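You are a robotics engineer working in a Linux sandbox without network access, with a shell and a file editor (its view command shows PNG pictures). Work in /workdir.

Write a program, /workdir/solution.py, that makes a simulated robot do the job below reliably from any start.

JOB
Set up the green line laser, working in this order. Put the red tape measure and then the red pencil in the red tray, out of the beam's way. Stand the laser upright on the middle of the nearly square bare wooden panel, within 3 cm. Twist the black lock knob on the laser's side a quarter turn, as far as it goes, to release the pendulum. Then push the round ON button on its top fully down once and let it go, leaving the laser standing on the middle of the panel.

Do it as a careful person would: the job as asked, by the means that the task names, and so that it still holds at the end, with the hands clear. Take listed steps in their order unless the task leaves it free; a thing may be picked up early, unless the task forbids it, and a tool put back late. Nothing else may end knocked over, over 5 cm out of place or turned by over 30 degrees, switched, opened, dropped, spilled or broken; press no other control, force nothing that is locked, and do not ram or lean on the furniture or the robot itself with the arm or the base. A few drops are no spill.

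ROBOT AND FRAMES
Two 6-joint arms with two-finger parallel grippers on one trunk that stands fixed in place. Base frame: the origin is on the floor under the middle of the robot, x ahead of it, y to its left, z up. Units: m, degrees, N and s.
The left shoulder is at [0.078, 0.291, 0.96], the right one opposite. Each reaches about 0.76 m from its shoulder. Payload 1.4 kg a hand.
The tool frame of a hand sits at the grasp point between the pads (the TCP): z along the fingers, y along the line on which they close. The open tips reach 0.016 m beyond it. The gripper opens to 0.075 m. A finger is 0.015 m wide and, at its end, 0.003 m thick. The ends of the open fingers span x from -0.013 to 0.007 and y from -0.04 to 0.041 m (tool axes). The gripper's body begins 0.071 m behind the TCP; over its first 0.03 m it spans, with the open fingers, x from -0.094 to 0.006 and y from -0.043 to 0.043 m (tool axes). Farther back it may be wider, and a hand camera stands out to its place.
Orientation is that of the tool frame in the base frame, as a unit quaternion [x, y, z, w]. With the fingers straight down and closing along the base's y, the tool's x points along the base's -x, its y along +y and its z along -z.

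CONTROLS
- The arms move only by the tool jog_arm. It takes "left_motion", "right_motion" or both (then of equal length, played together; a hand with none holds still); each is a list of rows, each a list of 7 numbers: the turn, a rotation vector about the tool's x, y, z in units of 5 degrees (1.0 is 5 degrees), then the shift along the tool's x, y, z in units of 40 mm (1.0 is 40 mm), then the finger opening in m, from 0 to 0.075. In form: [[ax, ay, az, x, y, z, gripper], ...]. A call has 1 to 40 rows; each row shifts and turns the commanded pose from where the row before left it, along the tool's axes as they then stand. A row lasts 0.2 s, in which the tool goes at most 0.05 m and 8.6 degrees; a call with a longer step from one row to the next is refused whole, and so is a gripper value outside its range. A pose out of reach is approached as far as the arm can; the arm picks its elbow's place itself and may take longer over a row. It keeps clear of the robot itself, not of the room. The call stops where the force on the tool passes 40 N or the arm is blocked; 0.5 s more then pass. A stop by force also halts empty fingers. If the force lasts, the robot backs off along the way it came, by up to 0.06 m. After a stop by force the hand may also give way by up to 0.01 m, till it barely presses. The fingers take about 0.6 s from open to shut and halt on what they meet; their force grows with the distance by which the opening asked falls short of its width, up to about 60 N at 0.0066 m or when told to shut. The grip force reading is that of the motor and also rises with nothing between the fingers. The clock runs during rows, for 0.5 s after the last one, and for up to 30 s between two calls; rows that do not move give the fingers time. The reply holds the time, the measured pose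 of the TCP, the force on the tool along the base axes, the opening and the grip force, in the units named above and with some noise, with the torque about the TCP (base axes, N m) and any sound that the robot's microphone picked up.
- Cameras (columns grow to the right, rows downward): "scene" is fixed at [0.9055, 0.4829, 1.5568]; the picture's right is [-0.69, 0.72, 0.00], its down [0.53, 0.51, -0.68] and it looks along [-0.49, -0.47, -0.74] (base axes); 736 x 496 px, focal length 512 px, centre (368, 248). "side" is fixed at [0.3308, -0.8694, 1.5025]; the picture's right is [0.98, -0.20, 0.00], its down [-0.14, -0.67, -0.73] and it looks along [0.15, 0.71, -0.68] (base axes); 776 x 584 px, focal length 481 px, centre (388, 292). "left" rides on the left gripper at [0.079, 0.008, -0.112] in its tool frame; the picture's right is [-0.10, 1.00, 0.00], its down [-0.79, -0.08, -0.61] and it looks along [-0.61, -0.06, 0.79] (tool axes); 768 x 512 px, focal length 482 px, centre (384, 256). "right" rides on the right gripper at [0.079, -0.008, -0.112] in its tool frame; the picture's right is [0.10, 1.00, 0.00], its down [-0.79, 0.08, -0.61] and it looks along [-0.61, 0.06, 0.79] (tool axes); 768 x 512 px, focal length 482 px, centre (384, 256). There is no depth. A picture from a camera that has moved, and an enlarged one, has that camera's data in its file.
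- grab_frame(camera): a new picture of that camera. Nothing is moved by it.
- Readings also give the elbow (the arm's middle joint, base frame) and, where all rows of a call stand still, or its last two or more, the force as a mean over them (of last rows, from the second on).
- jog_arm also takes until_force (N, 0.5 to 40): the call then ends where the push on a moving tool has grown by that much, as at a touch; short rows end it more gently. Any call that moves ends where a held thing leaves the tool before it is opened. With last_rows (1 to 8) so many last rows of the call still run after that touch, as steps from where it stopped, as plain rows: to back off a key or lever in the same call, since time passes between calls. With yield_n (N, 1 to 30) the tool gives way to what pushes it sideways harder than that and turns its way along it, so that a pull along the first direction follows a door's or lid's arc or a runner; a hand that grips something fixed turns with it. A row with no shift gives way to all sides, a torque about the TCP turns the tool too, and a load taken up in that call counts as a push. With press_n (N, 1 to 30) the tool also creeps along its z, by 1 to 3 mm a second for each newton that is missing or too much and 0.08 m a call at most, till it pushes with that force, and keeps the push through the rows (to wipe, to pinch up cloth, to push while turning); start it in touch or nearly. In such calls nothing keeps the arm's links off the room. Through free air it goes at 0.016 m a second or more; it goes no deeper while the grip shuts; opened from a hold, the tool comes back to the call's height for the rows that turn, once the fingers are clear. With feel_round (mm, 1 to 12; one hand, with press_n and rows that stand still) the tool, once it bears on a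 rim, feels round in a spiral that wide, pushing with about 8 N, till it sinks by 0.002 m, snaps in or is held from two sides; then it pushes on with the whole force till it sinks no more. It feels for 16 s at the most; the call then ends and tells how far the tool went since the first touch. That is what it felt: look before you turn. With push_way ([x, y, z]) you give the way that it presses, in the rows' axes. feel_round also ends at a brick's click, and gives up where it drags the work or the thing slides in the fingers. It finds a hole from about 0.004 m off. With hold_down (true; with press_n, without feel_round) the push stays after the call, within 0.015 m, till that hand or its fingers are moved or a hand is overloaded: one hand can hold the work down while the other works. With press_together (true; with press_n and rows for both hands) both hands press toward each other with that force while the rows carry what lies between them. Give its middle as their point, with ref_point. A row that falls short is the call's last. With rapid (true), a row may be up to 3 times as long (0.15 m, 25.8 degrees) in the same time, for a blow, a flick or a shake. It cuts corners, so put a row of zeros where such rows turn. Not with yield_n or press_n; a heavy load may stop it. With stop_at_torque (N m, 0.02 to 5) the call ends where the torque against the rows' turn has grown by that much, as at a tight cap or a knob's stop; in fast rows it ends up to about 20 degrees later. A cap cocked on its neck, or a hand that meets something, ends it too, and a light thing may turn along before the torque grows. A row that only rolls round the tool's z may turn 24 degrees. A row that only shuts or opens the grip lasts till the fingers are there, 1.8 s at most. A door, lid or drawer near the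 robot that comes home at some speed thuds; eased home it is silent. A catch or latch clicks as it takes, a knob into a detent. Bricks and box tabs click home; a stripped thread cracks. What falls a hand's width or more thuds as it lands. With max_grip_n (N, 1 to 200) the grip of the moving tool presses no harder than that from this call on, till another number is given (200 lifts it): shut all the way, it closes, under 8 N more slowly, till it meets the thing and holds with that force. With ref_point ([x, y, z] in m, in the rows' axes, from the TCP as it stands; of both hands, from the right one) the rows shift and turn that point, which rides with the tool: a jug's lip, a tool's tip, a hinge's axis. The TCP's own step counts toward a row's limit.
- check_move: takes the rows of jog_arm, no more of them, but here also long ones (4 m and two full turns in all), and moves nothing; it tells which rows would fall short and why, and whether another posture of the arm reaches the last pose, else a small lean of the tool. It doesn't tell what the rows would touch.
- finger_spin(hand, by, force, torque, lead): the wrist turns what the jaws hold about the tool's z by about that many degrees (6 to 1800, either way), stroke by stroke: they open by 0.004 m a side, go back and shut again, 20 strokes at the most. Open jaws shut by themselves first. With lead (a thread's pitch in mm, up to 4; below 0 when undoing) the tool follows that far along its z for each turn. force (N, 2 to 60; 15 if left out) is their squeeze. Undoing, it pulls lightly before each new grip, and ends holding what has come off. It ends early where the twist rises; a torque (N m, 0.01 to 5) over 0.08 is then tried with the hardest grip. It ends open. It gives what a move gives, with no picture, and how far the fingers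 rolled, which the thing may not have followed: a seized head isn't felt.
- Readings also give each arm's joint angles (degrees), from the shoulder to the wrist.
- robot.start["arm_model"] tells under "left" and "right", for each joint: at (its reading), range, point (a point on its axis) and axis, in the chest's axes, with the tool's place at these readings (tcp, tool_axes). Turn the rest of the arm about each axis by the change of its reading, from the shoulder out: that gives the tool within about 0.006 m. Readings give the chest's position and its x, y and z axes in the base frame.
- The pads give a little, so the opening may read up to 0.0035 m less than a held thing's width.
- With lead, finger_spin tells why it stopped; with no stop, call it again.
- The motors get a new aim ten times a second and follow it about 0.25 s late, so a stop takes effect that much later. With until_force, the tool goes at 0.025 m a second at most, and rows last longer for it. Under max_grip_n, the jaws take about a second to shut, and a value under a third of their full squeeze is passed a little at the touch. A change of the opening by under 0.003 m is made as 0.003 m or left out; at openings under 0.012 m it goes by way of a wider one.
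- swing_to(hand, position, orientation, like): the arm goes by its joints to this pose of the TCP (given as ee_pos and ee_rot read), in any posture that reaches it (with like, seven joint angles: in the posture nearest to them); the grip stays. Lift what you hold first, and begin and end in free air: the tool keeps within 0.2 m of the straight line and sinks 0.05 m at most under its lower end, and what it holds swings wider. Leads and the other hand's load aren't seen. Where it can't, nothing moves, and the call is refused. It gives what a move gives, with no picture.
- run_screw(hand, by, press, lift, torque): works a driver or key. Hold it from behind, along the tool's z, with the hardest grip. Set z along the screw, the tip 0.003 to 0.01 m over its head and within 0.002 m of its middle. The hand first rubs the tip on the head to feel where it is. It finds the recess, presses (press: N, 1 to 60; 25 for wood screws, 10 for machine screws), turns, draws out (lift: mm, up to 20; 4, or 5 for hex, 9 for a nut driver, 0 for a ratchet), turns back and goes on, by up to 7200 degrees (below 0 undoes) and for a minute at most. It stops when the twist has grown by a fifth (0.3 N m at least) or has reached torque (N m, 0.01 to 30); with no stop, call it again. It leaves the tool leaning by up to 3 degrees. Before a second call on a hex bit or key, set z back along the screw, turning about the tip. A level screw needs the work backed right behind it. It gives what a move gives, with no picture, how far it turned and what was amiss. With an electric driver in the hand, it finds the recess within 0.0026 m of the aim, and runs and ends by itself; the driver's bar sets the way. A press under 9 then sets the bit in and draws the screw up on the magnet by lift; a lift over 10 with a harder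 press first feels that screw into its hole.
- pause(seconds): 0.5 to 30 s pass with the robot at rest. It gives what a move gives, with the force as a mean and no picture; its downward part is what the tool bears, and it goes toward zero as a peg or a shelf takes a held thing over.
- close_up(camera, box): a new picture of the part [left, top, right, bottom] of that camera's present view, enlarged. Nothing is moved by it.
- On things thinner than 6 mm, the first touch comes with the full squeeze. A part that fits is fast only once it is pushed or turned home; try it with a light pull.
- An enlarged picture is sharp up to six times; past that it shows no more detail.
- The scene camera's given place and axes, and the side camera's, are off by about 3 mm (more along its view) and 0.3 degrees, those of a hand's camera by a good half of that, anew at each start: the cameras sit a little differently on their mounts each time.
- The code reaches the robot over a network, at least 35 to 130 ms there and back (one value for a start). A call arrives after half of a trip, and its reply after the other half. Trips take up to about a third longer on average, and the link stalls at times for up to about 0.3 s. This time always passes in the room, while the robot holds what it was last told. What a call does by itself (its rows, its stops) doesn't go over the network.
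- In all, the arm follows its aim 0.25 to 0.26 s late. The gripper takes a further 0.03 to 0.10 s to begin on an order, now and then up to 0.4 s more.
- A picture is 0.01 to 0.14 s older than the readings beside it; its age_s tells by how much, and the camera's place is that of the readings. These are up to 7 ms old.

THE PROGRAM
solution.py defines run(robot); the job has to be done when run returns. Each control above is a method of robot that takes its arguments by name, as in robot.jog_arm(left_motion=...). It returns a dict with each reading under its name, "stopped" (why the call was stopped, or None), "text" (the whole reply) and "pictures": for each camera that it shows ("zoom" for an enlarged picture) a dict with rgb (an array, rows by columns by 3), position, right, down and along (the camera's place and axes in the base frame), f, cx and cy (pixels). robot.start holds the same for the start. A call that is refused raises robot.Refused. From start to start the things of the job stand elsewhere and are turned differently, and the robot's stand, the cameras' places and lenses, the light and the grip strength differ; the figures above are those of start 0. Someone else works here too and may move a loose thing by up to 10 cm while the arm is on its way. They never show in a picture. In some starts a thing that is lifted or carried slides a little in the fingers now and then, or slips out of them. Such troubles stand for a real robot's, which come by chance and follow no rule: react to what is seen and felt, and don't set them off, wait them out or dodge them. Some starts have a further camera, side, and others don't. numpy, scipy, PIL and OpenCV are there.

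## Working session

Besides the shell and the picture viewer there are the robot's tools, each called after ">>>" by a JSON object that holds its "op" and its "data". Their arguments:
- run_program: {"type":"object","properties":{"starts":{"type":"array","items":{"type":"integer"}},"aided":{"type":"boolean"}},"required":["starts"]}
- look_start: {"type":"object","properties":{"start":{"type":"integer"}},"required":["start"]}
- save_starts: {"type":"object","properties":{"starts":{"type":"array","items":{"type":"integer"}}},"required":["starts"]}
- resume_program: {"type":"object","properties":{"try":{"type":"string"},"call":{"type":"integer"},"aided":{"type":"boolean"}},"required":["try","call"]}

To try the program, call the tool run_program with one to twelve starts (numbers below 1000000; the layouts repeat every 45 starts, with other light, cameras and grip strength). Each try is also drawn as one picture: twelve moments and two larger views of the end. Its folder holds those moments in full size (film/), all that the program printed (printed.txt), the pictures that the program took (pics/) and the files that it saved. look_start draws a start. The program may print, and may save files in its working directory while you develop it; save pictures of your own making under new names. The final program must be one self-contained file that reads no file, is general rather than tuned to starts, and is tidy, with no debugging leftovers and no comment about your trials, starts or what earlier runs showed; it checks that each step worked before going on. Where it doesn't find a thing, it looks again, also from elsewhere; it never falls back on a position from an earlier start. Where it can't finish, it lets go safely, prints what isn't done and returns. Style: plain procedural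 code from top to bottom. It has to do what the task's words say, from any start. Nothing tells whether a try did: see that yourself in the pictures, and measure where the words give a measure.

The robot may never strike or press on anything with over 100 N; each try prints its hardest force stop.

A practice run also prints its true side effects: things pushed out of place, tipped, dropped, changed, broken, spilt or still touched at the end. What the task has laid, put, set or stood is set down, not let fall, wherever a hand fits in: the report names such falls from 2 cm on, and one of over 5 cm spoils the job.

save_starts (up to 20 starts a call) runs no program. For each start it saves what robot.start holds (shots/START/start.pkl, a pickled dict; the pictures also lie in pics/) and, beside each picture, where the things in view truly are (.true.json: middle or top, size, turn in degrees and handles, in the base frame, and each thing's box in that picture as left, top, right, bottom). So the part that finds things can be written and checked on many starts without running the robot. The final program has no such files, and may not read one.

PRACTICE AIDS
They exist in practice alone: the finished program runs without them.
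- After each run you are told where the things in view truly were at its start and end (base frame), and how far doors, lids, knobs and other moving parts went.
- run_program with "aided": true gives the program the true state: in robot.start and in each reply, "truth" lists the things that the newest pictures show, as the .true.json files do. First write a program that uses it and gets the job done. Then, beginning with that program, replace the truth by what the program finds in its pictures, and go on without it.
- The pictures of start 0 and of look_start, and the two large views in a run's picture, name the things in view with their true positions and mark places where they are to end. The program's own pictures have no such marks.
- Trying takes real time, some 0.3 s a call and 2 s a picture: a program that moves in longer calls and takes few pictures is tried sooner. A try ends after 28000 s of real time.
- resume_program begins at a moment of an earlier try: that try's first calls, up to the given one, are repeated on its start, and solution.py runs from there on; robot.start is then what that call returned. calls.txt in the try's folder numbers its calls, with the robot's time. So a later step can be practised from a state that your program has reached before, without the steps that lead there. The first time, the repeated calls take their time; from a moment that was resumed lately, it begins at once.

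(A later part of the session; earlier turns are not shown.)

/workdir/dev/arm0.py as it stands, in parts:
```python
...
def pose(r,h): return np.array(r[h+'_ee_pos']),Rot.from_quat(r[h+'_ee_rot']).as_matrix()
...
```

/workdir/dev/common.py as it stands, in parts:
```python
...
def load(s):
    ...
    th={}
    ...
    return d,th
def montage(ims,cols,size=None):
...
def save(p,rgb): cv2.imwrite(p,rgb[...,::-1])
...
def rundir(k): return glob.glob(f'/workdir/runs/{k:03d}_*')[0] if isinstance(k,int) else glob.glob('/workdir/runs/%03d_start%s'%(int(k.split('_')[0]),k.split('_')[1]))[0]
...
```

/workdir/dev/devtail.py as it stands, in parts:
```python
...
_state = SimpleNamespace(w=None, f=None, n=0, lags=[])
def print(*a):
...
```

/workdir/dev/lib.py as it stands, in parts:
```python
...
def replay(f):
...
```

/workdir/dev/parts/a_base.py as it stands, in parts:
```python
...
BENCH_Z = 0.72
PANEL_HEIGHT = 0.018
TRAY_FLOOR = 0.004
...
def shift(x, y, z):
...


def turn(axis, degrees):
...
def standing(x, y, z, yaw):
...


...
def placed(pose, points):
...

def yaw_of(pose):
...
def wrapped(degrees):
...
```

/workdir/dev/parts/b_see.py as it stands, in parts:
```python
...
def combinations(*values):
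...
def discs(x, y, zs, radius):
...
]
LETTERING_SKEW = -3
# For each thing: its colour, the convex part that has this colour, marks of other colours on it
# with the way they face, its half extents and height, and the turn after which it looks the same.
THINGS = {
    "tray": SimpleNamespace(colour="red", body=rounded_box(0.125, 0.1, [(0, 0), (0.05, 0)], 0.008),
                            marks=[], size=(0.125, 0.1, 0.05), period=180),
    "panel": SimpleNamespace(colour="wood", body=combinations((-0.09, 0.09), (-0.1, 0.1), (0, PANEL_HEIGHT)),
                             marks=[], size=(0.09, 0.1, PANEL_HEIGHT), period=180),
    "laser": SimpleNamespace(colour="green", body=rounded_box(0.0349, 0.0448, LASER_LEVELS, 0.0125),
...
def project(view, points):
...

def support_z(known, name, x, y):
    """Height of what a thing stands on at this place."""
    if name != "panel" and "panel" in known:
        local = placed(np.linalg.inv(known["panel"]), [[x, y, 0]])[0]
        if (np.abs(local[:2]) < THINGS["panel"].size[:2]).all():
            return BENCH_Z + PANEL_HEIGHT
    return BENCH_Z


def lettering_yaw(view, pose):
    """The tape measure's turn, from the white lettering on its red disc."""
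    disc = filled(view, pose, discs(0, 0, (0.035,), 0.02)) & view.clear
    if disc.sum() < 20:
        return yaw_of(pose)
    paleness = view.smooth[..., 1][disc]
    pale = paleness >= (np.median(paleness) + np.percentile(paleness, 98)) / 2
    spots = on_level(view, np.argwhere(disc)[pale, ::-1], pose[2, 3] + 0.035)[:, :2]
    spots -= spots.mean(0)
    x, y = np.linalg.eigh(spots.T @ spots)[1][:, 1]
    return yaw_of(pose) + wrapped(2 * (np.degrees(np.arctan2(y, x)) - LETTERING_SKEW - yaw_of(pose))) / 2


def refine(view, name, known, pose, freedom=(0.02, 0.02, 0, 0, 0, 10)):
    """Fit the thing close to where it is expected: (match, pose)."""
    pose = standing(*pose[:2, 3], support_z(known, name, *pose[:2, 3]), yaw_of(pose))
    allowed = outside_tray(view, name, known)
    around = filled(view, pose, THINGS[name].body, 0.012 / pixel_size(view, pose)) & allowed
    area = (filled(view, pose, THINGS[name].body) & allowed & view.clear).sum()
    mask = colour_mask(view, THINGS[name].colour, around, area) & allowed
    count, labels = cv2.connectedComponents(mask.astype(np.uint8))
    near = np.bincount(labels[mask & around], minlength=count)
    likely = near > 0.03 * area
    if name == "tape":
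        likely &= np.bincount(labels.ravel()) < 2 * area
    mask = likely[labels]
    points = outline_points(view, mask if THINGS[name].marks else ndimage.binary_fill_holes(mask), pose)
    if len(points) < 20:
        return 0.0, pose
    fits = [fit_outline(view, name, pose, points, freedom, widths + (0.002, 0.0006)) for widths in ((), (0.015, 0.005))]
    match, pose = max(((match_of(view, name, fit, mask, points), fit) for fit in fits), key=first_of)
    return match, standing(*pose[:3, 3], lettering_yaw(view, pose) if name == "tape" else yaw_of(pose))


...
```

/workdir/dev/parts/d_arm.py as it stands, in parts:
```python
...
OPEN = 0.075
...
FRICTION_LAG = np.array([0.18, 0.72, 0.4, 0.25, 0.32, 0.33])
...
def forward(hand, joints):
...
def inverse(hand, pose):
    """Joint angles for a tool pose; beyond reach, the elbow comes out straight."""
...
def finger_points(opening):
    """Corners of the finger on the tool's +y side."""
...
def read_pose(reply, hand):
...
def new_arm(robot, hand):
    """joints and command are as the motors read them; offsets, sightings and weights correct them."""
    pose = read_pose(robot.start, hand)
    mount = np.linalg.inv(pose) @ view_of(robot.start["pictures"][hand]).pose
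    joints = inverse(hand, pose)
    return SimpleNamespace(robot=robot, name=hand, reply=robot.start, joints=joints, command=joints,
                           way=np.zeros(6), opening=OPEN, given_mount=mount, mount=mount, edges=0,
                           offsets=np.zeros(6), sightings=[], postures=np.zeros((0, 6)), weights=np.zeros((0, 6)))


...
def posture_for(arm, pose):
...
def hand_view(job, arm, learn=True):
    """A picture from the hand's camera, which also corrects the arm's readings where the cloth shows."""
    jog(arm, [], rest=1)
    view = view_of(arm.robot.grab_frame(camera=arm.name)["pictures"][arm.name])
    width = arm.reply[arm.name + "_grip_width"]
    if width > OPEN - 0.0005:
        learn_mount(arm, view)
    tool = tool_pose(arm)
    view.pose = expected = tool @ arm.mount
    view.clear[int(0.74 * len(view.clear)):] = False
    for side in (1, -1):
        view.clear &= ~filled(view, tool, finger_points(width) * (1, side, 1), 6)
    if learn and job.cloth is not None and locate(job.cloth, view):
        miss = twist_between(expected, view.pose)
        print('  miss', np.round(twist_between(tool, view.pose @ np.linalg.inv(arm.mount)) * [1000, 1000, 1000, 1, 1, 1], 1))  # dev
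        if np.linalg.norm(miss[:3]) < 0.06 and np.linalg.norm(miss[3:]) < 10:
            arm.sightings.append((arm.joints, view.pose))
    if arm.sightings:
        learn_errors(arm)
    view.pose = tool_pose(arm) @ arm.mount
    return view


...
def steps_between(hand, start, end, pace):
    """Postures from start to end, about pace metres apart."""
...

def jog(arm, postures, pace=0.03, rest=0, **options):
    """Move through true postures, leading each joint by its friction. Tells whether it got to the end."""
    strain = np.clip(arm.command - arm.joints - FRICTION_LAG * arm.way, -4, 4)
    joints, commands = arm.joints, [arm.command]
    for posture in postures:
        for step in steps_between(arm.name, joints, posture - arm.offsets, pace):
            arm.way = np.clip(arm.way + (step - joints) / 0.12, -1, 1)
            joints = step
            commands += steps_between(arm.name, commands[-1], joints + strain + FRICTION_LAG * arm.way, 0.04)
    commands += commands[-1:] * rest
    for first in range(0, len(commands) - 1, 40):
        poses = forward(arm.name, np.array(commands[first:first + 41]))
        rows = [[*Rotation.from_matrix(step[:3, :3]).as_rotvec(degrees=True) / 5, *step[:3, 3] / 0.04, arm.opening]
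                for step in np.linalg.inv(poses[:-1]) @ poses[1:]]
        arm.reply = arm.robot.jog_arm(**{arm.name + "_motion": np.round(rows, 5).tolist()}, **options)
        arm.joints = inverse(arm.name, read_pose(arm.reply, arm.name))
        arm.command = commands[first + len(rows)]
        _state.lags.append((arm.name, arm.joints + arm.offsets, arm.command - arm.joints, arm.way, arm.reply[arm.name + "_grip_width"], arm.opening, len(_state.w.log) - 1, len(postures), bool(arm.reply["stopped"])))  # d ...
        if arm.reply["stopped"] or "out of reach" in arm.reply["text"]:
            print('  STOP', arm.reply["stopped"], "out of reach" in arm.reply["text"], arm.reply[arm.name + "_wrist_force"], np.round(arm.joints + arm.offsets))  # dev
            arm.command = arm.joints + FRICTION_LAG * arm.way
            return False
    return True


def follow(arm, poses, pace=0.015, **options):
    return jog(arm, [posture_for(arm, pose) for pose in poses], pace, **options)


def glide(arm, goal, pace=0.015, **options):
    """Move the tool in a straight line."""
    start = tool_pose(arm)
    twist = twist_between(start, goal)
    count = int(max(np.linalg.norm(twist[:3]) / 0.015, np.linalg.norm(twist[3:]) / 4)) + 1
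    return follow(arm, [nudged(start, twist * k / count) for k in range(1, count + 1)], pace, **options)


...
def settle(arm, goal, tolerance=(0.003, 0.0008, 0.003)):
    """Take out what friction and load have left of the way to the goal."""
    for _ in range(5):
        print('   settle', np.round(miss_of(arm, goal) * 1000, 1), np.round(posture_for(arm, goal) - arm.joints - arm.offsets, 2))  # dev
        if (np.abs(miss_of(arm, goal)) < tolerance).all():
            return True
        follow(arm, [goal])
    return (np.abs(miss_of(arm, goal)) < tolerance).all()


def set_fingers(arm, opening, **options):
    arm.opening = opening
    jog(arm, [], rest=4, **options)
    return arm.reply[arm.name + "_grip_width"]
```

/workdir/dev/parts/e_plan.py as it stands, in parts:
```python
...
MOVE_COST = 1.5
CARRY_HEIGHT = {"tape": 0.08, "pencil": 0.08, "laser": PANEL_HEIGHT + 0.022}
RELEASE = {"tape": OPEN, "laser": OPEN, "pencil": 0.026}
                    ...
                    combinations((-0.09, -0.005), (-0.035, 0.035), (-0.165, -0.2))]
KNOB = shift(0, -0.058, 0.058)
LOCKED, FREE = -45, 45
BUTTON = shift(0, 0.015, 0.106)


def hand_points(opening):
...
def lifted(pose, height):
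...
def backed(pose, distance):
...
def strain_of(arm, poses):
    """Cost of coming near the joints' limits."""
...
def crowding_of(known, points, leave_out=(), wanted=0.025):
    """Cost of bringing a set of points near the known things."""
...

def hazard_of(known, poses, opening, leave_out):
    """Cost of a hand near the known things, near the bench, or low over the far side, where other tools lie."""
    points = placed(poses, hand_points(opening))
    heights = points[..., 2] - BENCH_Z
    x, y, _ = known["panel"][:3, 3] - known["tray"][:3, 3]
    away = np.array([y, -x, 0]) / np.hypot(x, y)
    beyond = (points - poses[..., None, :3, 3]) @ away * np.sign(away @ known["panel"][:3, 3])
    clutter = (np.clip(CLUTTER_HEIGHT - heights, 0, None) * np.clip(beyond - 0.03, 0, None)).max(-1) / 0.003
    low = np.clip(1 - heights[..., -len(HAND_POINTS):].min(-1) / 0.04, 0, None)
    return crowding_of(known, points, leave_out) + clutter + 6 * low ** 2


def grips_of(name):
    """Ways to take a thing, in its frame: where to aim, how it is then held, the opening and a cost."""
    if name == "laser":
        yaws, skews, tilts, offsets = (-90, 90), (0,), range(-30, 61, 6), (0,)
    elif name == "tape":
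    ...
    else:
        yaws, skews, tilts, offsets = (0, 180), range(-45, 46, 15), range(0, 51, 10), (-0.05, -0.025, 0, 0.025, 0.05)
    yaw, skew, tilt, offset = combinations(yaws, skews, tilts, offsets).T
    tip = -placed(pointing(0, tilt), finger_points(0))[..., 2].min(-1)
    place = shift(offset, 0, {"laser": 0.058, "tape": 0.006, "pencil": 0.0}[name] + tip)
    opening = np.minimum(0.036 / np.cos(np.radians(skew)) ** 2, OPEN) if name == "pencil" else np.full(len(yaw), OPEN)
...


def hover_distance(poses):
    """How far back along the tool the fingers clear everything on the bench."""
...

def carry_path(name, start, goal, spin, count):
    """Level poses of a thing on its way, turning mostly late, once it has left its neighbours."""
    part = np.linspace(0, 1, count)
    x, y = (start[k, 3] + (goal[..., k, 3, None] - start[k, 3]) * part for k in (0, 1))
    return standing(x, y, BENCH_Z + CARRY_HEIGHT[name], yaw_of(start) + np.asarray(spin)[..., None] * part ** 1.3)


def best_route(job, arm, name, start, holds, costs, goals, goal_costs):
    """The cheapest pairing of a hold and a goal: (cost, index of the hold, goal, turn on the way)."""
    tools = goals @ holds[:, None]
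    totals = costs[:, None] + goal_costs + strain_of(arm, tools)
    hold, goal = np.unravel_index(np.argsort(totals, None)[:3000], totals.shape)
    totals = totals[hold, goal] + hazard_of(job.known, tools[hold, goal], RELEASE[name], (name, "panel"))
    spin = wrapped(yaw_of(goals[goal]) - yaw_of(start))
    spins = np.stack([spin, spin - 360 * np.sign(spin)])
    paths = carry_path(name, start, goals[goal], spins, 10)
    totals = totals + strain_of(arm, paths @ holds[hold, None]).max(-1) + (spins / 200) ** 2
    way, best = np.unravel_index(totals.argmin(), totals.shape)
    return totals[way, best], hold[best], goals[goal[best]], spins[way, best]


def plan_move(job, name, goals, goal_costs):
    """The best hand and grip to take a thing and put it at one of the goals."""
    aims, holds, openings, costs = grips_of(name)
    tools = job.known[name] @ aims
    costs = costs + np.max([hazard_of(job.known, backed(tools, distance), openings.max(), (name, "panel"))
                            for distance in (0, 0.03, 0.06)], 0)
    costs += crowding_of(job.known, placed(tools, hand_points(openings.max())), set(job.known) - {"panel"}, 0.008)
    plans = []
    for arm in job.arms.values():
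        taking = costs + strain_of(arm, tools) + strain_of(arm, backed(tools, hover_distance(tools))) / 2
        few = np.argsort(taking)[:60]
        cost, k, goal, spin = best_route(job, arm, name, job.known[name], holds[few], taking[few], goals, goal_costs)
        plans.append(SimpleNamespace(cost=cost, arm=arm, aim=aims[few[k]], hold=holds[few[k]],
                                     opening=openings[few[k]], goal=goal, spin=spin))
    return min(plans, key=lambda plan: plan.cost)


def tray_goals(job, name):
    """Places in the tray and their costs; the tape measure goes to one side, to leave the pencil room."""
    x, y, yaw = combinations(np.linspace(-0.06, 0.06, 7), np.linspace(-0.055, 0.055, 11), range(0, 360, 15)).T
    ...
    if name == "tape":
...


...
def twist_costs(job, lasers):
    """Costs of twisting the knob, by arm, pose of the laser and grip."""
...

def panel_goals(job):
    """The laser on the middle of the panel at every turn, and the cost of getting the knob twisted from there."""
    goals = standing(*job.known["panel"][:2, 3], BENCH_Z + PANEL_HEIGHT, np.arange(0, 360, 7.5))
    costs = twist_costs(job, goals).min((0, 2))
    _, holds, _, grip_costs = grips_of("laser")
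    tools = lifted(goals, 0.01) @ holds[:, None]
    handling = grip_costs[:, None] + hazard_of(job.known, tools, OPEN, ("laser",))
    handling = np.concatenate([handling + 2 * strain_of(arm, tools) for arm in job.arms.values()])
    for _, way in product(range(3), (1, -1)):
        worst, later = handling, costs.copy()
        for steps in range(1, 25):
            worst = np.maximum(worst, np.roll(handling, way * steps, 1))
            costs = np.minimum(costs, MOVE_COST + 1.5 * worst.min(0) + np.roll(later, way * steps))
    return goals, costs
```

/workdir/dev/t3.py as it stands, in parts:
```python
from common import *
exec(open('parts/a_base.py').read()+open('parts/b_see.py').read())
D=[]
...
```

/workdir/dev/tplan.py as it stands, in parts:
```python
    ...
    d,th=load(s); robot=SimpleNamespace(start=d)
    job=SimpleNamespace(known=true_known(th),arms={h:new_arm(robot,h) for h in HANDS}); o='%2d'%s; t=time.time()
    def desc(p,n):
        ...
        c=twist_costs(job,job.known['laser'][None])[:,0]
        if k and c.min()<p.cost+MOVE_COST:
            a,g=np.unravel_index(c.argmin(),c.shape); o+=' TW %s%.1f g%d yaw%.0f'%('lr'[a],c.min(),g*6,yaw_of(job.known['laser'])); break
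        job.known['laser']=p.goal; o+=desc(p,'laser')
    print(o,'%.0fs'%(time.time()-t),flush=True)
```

```bash
cd /workdir/dev && export OMP_NUM_THREADS=1 && cp -r parts parts_v11 && python - <<'E'
import re
def sub(f,a,b,n=1):
    s=open(f).read(); assert s.count(a)>=1,(f,a); open(f,'w').write(s.replace(a,b) if n==0 else s.replace(a,b,n))
def between(f,a,b,new):
    s=open(f).read(); i=s.index(a); j=s.index(b,i) if b else len(s); open(f,'w').write(s[:i]+new+s[j:])
B='parts/b_see.py'; D='parts/d_arm.py'; P='parts/e_plan.py'
between(B,'def support_z','def lettering_yaw','''def lies_over(known, name, x, y):
    """Whether this place is within the outline of the tray or of the panel."""
    return name in known and (np.abs(placed(np.linalg.inv(known[name]), [[x, y, 0]])[0, :2])
                              < THINGS[name].size[:2]).all()


def support_z(known, name, x, y):
    """Height of what a thing stands on at this place."""
    for support, height in (("panel", PANEL_HEIGHT), ("tray", TRAY_FLOOR)):
        if name not in ("panel", "tray") and lies_over(known, support, x, y):
            return BENCH_Z + height
    return BENCH_Z


def resting(known, name, pose):
    return standing(*pose[:2, 3], support_z(known, name, *pose[:2, 3]), yaw_of(pose))


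''')
sub(B,'''    pose = standing(*pose[:2, 3], support_z(known, name, *pose[:2, 3]), yaw_of(pose))
    allowed''','''    allowed''')
sub(B,'''    return match, standing(*pose[:3, 3], lettering_yaw(view, pose) if name == "tape" else yaw_of(pose))''',
'''    return match, standing(*pose[:3, 3], lettering_yaw(view, pose)) if name == "tape" else pose''')
between(D,'def jog(','def follow','''def play(arm, commands, **options):
    """Command the motors to these angles, a row for each. Tells whether the arm got to the end."""
    for first in range(0, len(commands), 40):
        batch = commands[first:first + 40]
        poses = forward(arm.name, np.array([arm.command, *batch]))
        rows = [[*Rotation.from_matrix(step[:3, :3]).as_rotvec(degrees=True) / 5, *step[:3, 3] / 0.04, arm.opening]
                for step in np.linalg.inv(poses[:-1]) @ poses[1:]]
        reply = arm.robot.jog_arm(**{arm.name + "_motion": np.round(rows, 5).tolist()}, **options)
        arm.joints = inverse(arm.name, read_pose(reply, arm.name))
        arm.command = batch[-1]
        arm.width = reply[arm.name + "_grip_width"]
        arm.clicks += "click" in str(reply.get("heard"))
        arm.reply = reply  # dev
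        _state.lags.append((arm.name, arm.joints + arm.offsets, arm.command - arm.joints, arm.way, arm.width, arm.opening, len(_state.w.log) - 1, len(commands), bool(reply["stopped"])))  # dev
        if reply.get("heard"): print('  HEARD', reply["heard"])  # dev
        if reply["stopped"] or "out of reach" in reply["text"]:
            print('  STOP', reply["stopped"], "out of reach" in reply["text"], reply[arm.name + "_wrist_force"], np.round(arm.joints + arm.offsets))  # dev
            arm.command, arm.way = arm.joints, np.zeros(6)
            return False
    return True


def jog(arm, postures, pace=0.03, rest=0):
    """Move through true postures, leading each joint by its friction and by the strain of the load."""
    strain = np.clip(arm.command - arm.joints - FRICTION_LAG * arm.way, -4, 4)
    joints, commands = arm.joints, [arm.command]
    for posture in postures:
        for step in steps_between(arm.name, joints, posture - arm.offsets, pace):
            arm.way = np.clip(arm.way + (step - joints) / 0.12, -1, 1)
            joints = step
            commands += steps_between(arm.name, commands[-1], joints + strain + FRICTION_LAG * arm.way, 0.04)
    return play(arm, commands[1:] + commands[-1:] * rest)


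def relax(arm):
    """Take the strain off the arm, so that it neither bears nor presses on what it touches."""
    play(arm, steps_between(arm.name, arm.command, arm.joints + FRICTION_LAG * arm.way, 0.005))


''')
sub(D,'name=hand, reply=robot.start, joints=joints, command=joints,\n                           way=np.zeros(6), opening=OPEN, given_mount','name=hand, joints=joints, command=joints, way=np.zeros(6),\n                           opening=OPEN, width=OPEN, clicks=0, given_mount')
sub(D,'''    width = arm.reply[arm.name + "_grip_width"]
    if width > OPEN''','''    if arm.width > OPEN''')
sub(D,'finger_points(width) * (1, side','finger_points(arm.width) * (1, side')
between(D,'def set_fingers',None,'''def set_fingers(arm, opening):
    arm.opening = opening
    jog(arm, [], rest=4)
''')
sub(D,'def follow(arm, poses, pace=0.015, **options):\n    return jog(arm, [posture_for(arm, pose) for pose in poses], pace, **options)','def follow(arm, poses, pace=0.015):\n    return jog(arm, [posture_for(arm, pose) for pose in poses], pace)')
sub(D,'def glide(arm, goal, pace=0.015, **options):','def glide(arm, goal, pace=0.015):')
sub(D,'range(1, count + 1)], pace, **options)','range(1, count + 1)], pace)')
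sub(D,'''        follow(arm, [goal])
''','''        if not follow(arm, [goal]):
            break
''')
sub(P,'"laser": PANEL_HEIGHT + 0.022}','"laser": PANEL_HEIGHT + 0.03}')
sub(P,'{"laser": 0.058, "tape"','{"laser": 0.05, "tape"')
sub(P,'range(-45, 46, 15), range(0, 51, 10), (-0.05','range(-60, 61, 15), range(0, 51, 10), (-0.05')
between(P,'def carry_path','def tray_goals','''def carry_path(name, start, goal, spin, count):
    """Level poses of a thing on its way, turning mostly late, once it has left its neighbours."""
    part = np.linspace(0, 1, count)
    x, y = (start[..., k, 3, None] * (1 - part) + goal[..., k, 3, None] * part for k in (0, 1))
    yaw = yaw_of(start)[..., None] + np.asarray(spin)[..., None] * part ** 1.3
    return standing(x, y, BENCH_Z + CARRY_HEIGHT[name], yaw)


def best_route(job, arm, name, starts, holds, costs, goals, goal_costs):
    """The cheapest pairing of a hold and a goal: (cost, index of the hold, goal, turn on the way)."""
    tools = goals @ holds[:, None]
    totals = costs[:, None] + goal_costs + strain_of(arm, tools)
    hold, goal = np.unravel_index(np.argsort(totals, None)[:3000], totals.shape)
    totals = totals[hold, goal] + hazard_of(job.known, tools[hold, goal], RELEASE[name], (name, "panel"))
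    spin = wrapped(yaw_of(goals[goal]) - yaw_of(starts[hold]))
    spins = np.stack([spin, spin - 360 * np.sign(spin)])
    paths = carry_path(name, starts[hold], goals[goal], spins, 10)
    totals = totals + strain_of(arm, paths @ holds[hold, None]).max(-1) + (spins / 200) ** 2
    way, best = np.unravel_index(totals.argmin(), totals.shape)
    return totals[way, best], hold[best], goals[goal[best]], spins[way, best]


def plan_move(job, name, goals, goal_costs):
    """The best hand and grip to take a thing and put it at one of the goals."""
    aims, holds, openings, costs = grips_of(name)
    tools = job.known[name] @ aims
    starts = tools @ np.linalg.inv(holds)
    costs = costs + np.max([hazard_of(job.known, backed(tools, distance), openings.max(), (name, "panel"))
                            for distance in (0, 0.03, 0.06)], 0)
    costs += crowding_of(job.known, placed(tools, hand_points(openings.max())), set(job.known) - {"panel"}, 0.008)
    plans = []
    for arm in job.arms.values():
        taking = costs + strain_of(arm, tools) + strain_of(arm, backed(tools, hover_distance(tools))) / 2
        few = np.argsort(taking + strain_of(arm, lifted(tools, CARRY_HEIGHT[name])))[:60]
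        cost, k, goal, spin = best_route(job, arm, name, starts[few], holds[few], taking[few], goals, goal_costs)
        plans.append(SimpleNamespace(cost=cost, arm=arm, aim=aims[few[k]], hold=holds[few[k]],
                                     opening=openings[few[k]], goal=goal, spin=spin))
    return min(plans, key=lambda plan: plan.cost)


''')
between(P,'def panel_goals',None,'''def panel_goals(job):
    """The laser on the middle of the panel, at every turn."""
    return standing(*job.known["panel"][:2, 3], BENCH_Z + PANEL_HEIGHT, np.arange(0, 360, 7.5))


def laser_goals(job):
    """Where to stand the laser, and the cost of getting from there to a twist of its knob on the panel.

    It may take several holds to turn the knob toward a hand; the laser's old place serves for changing hold.
    """
    middle = panel_goals(job)
    aside = standing(*job.laser_home[:2, 3] - 0.02 * far_side(job.known)[:2], BENCH_Z, yaw_of(middle))
    goals = np.r_[middle, aside]
    costs = np.r_[twist_costs(job, middle).min((0, 2)), np.full(len(aside), np.inf)]
    detour = np.repeat([0, 2 * MOVE_COST], len(middle))
    _, holds, _, grip_costs = grips_of("laser")
    tools = lifted(goals, 0.03) @ holds[:, None]
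    handling = grip_costs[:, None] / 2 + hazard_of(job.known, goals @ holds[:, None], OPEN, ("laser", "panel"))
    handling = np.concatenate([handling + 1.5 * strain_of(arm, tools) for arm in job.arms.values()])
    for _ in range(3):
        onward = (handling + costs).min(1, keepdims=True)
        costs = np.minimum(costs, MOVE_COST + detour + (handling + onward).min(0))
    return goals, costs
''')
sub(P,'''def hazard_of(''','''def far_side(known):
    """The level direction across the row of things, away from the robot."""
    x, y, _ = known["panel"][:3, 3] - known["tray"][:3, 3]
    away = np.array([y, -x, 0]) / np.hypot(x, y)
    return away * np.sign(away @ known["panel"][:3, 3])


def hazard_of(''')
sub(P,'''    x, y, _ = known["panel"][:3, 3] - known["tray"][:3, 3]
    away = np.array([y, -x, 0]) / np.hypot(x, y)
    beyond = (points - poses[..., None, :3, 3]) @ away * np.sign(away @ known["panel"][:3, 3])
''','''    beyond = (points - poses[..., None, :3, 3]) @ far_side(known)
''')
s=open('tplan.py').read().replace('panel_goals','laser_goals').replace("o='%2d'%s;","job.laser_home=job.known['laser']; o='%2d'%s;").replace("if k and c.min()","if k and job.known['laser'][2,3]>0.73 and c.min()").replace("o+=desc(p,'laser')","o+=desc(p,'laser')+(' HOME' if p.goal[2,3]<0.73 else '')")
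open('tplan.py','w').write(s)
E
python tplan.py 0 23 > o1.txt & python tplan.py 23 45 > o2.txt; wait; cat o1.txt o2.txt
```

```text
 0 | r 0.2 t 32 s  -5 | r 0.6 t 30 s -31 k  0 o 25 | l 3.0 t 42 s -66 r 0.9 t 48 s -68 TW r0.1 g54 yaw-75 2s
 1 | r 0.9 t 24 s  65 | r 1.5 t 30 s -99 k  0 o 50 | l 1.6 t 12 s-142 TW r0.8 g54 yaw-38 1s
 2 | r 0.9 t 32 s  49 | r 0.5 t 30 s -14 k  0 o 25 | l 1.1 t 42 s -32 TW r0.2 g60 yaw-53 1s
 3 | r 0.4 t 32 s  23 | r 1.4 t 30 s -46 k-15 o 25 | l 2.0 t -6 s-107 TW r0.3 g60 yaw-45 1s
 4 | r 0.4 t 32 s  -8 | r 1.9 t 20 s -61 k-15 o 50 | l 0.7 t 30 s  -2 TW l0.3 g48 yaw-128 1s
 5 | r 0.6 t 32 s -11 | r 1.1 t 30 s  22 k-15 o 25 | l 2.4 t 30 s -20 r 1.1 t 12 s 128 TW l0.5 g48 yaw-142 1s
 6 | r 0.8 t 32 s  -3 | r 2.0 t 30 s-155 k-15 o-25 | l 1.3 t 36 s  56 TW l0.0 g60 yaw-120 1s
 7 | r 0.2 t 32 s  16 | r 0.7 t 30 s -65 k  0 o 25 | l 2.3 t 12 s  76 TW l0.3 g48 yaw-128 1s
 8 | r 0.6 t 24 s -33 | r 1.3 t 30 s  23 k  0 o-25 | l 2.6 t 24 s  26 r 1.2 t 12 s -98 TW r0.5 g48 yaw-60 1s
 9 | r 0.3 t 24 s  11 | r 1.3 t 30 s -76 k-15 o-25 | l 3.5 t 54 s-132 r 0.8 t 36 s-120 TW l0.0 g60 yaw-120 2s
10 | r 1.0 t 24 s -14 | r 1.3 t 30 s -36 k  0 o 25 | l 0.2 t 30 s -21 TW l0.1 g54 yaw-120 1s
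11 | r 0.6 t 32 s  28 | r 0.5 t 30 s -22 k  0 o 25 | l 1.7 t  6 s 132 TW r0.3 g60 yaw-53 1s
12 | r 0.5 t 24 s -15 | r 0.7 t 20 s  69 k  0 o  0 | l 2.5 t 24 s -84 r 1.0 t 30 s-142 TW l0.2 g48 yaw-128 1s
13 | r 0.7 t 32 s  49 | r 1.1 t 20 s  86 k  0 o 25 | l 0.5 t 24 s  10 TW l0.2 g48 yaw-128 1s
14 | r 0.8 t 24 s -24 | r 5.5 t 40 s -15 k-45 o-50 | l 0.3 t 30 s -51 TW l0.1 g54 yaw-120 1s
15 | r 0.8 t 32 s   9 | r 0.5 t 20 s  60 k  0 o  0 | l 0.5 t 24 s -16 TW l0.3 g48 yaw-128 1s
16 | r 0.3 t 32 s  20 | r 1.8 t 30 s -35 k-30 o 25 | l 0.4 t 36 s  16 TW l0.0 g60 yaw-120 1s
17 | r 0.9 t 32 s  -6 | r 0.9 t 20 s  71 k  0 o-25 | l 0.5 t 24 s  28 TW r0.3 g54 yaw-53 1s
18 | r 0.6 t 32 s   2 | r 0.7 t 20 s  25 k  0 o  0 | l 1.8 t  0 s  73 TW l0.6 g42 yaw-120 1s
19 | r 1.0 t 32 s  21 | r 1.1 t 20 s -46 k  0 o-25 | l 0.4 t 42 s -45 TW l0.0 g60 yaw-120 1s
20 | r 0.2 t 32 s   4 | r 1.2 t 30 s   2 k 15 o-25 | l 1.6 t 60 s -60 TW l0.0 g60 yaw-112 1s
21 | r 0.7 t 24 s -10 | r 0.7 t 20 s -40 k  0 o 25 | l 0.8 t 18 s  71 TW l0.3 g42 yaw-120 1s
22 | r 0.5 t 32 s  30 | r 2.9 t 30 s  22 k 30 o 50 | l 0.3 t 30 s  -6 TW r0.2 g54 yaw-75 1s
23 | r 0.7 t 32 s  -5 | r 0.5 t 30 s  28 k  0 o 25 | l 1.0 t 24 s -99 TW l0.3 g48 yaw-128 1s
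24 | r 0.6 t 24 s -24 | r 0.6 t 30 s -42 k  0 o-25 | l 1.0 t 12 s-100 TW r0.5 g60 yaw-30 1s
25 | r 0.6 t 32 s   7 | r 1.0 t 30 s -35 k  0 o 50 | l 3.2 t 36 s-109 r 1.1 t 54 s -60 TW r0.1 g60 yaw-60 1s
26 | r 0.4 t 24 s   2 | r 0.6 t 30 s  43 k  0 o 25 | r 2.6 t 42 s  66 TW l1.4 g42 yaw-158 1s
27 | r 1.8 t  0 s -52 | r 2.7 t 10 s  15 k-15 o-50 | r 0.8 t  6 s-120 TW l0.1 g60 yaw-142 1s
28 | r 1.0 t 24 s -36 | r 1.1 t 20 s -42 k  0 o-25 | l 1.0 t 24 s-117 TW l0.1 g54 yaw-128 1s
29 | r 0.9 t 32 s  28 | r 0.5 t 30 s  11 k  0 o 25 | l 5.4 t 18 s -82 HOME l 0.7 t 30 s-105 TW l0.0 g54 yaw-112 1s
30 | r 1.0 t 32 s  38 | r 0.9 t 20 s  19 k-15 o  0 | l 2.4 t 24 s  59 r 1.1 t  6 s 150 TW l0.4 g48 yaw-135 1s
31 | r 1.3 t 32 s  45 | r 0.5 t 30 s   4 k  0 o 25 | l 3.9 t 42 s-166 r 0.9 t 36 s -52 TW r0.3 g54 yaw-60 1s
32 | r 0.5 t 24 s -10 | r 0.8 t 30 s -68 k  0 o-25 | l 0.4 t 30 s -59 TW l0.1 g54 yaw-128 1s
33 | r 0.4 t 24 s  24 | r 1.4 t 30 s  -5 k 15 o-25 | l 1.3 t 18 s-136 TW r0.7 g48 yaw-38 1s
34 | r 0.7 t 24 s  14 | r 1.1 t 20 s  49 k  0 o  0 | l 0.7 t 18 s -65 TW l0.4 g42 yaw-120 1s
35 | r 0.7 t 32 s -20 | r 1.3 t 30 s -12 k  0 o  0 | l 4.2 t 54 s -79 r 1.1 t 48 s -67 TW r0.2 g54 yaw-67 1s
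36 | r 0.4 t 32 s -25 | r 2.3 t 40 s -33 k 30 o-25 | l 3.7 t 36 s-153 r 1.0 t 48 s -60 TW r0.2 g60 yaw-60 2s
37 | r 0.5 t 32 s -43 | r 3.0 t 30 s   2 k-30 o-50 | l 0.5 t 42 s  -5 TW r0.1 g60 yaw-60 1s
38 | r 0.8 t 32 s  14 | r 0.5 t 30 s  -3 k  0 o-25 | l 1.0 t 24 s  74 TW l0.1 g54 yaw-112 1s
39 | r 1.2 t 40 s  20 | r 0.5 t 30 s -11 k  0 o-25 | l 0.6 t 30 s  55 TW l0.1 g54 yaw-120 1s
40 | r 0.9 t 32 s -24 | r 1.3 t 30 s -80 k  0 o-25 | l 1.2 t  6 s -62 TW r0.8 g42 yaw-53 1s
41 | r 0.2 t 32 s  -6 | r 3.2 t 30 s -10 k-30 o  0 | l 0.4 t 30 s  34 TW l0.0 g54 yaw-112 1s
42 | r 0.8 t 24 s  -4 | r 0.8 t 20 s  26 k  0 o-25 | l 1.0 t 18 s-103 TW l0.3 g48 yaw-128 1s
43 | r 0.7 t 32 s   2 | r 0.5 t 30 s   5 k  0 o-25 | l 0.7 t 36 s  28 TW l0.2 g54 yaw-128 1s
44 | r 0.7 t 32 s   0 | r 0.6 t 30 s  15 k  0 o 25 | l 0.3 t 24 s -42 TW l0.2 g48 yaw-112 1s
```

```bash
cd /workdir/dev && export OMP_NUM_THREADS=1 && cat >> parts/b_see.py <<'E'


def brightness_at(view, points):
    return ndimage.map_coordinates(view.smooth.mean(2), project(view, points).T[::-1], order=1)


def pointer_angle(view, laser):
    """The turn of the white stripe on the end of the laser's knob, or None where it doesn't show."""
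    steps = np.arange(-0.018, 0.018, 0.00025)
    points = combinations(steps, (-0.007,), steps)
    patch = brightness_at(view, placed(laser @ KNOB, points))
    labels, count = ndimage.label((patch > np.mean(np.percentile(patch, (20, 90)))).reshape(len(steps), -1))
    for label in range(1, count + 1):
        stripe = points[labels.ravel() == label][:, ::2]
        if len(stripe) > 100 and np.abs(stripe).max() < 0.0175:
            spreads, axes = np.linalg.eigh(np.cov(stripe.T))
            if spreads[1] > 6 * spreads[0] and 0.0015 ** 2 < spreads[1] < 0.004 ** 2:
                return wrapped(2 * np.degrees(np.arctan2(*axes[:, 1]))) / 2
    return None


def lamp_is_lit(view, laser):
    """Whether the power lamp is much brighter than the dark lamp beside it."""
    lamp, other = (np.median(brightness_at(view, placed(laser, discs(x, -0.02, (0.1003,), 0.0015))))
                   for x in (-0.012, 0.012))
    print('lamp', round(lamp, 2), round(other, 2))  # dev
    return lamp > 1.5 * other
E
python - <<'E'
def sub(f,a,b,n=1):
    s=open(f).read(); assert s.count(a)>=1,(f,a); open(f,'w').write(s.replace(a,b) if n==0 else s.replace(a,b,n))
t='''KNOB = shift(0, -0.058, 0.058)
LOCKED, FREE = -45, 45
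BUTTON = shift(0, 0.015, 0.106)
'''
sub('parts/e_plan.py',t,'')
sub('parts/b_see.py','LETTERING_SKEW = -3\n',t.replace('0.106','0.105')+'LETTERING_SKEW = -3\n')
E
cat > t5.py <<'E'
from lib import *
ims=[]
for a in sys.argv[1:]:
    k,i=a.split(':'); v,d=replay(glob.glob(rundir(k)+'/r%03d*'%int(i))[0])
    m,P=refine(v,'laser',d['known'],d['prior'],*d['args'])
    ang=pointer_angle(v,P); print(a,round(m,2),ang,lamp_is_lit(v,P))
    steps = np.arange(-0.018, 0.018, 0.00025)
    p=brightness_at(v, placed(P @ KNOB, combinations(steps, (-0.007,), steps))).reshape(len(steps),-1).T[::-1]
    ims.append(label(np.dstack([(cv2.resize(p,(200,200))*255).astype(np.uint8)]*3),i))
save('z.png',montage(ims,6))
E
python t5.py 11_45:130 11_45:133 11_45:148 11_45:151 11_45:154 11_45:170 11_45:174 11_45:197 11_45:200 11_1:97 11_1:100 11_1:117 11_1:121 11_1:124 11_1:144 11_1:147
```

```text
lamp 0.34 0.3
11_45:130 0.95 -44.8545625440695 False
lamp 0.27 0.27
11_45:133 0.96 -44.8885212286508 False
lamp 0.18 0.18
11_45:148 0.86 None False
lamp 0.36 0.41
11_45:151 0.89 -44.7329907432365 False
lamp 0.25 0.27
11_45:154 0.9 -44.72924048781782 False
lamp 0.35 0.37
11_45:170 0.89 None False
lamp 0.16 0.19
11_45:174 0.89 None False
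lamp 0.81 0.18
11_45:197 0.78 None True
lamp 1.0 0.22
11_45:200 0.85 None True
lamp 0.34 0.34
11_1:97 0.95 -44.17383390275535 False
lamp 0.4 0.4
11_1:100 0.92 -44.589574126707475 False
lamp 0.39 0.39
11_1:117 0.87 None False
lamp 0.16 0.18
11_1:121 0.99 None False
lamp 0.18 0.21
11_1:124 0.98 None False
lamp 0.92 0.17
11_1:144 0.87 None True
lamp 0.95 0.18
11_1:147 0.96 None True
```

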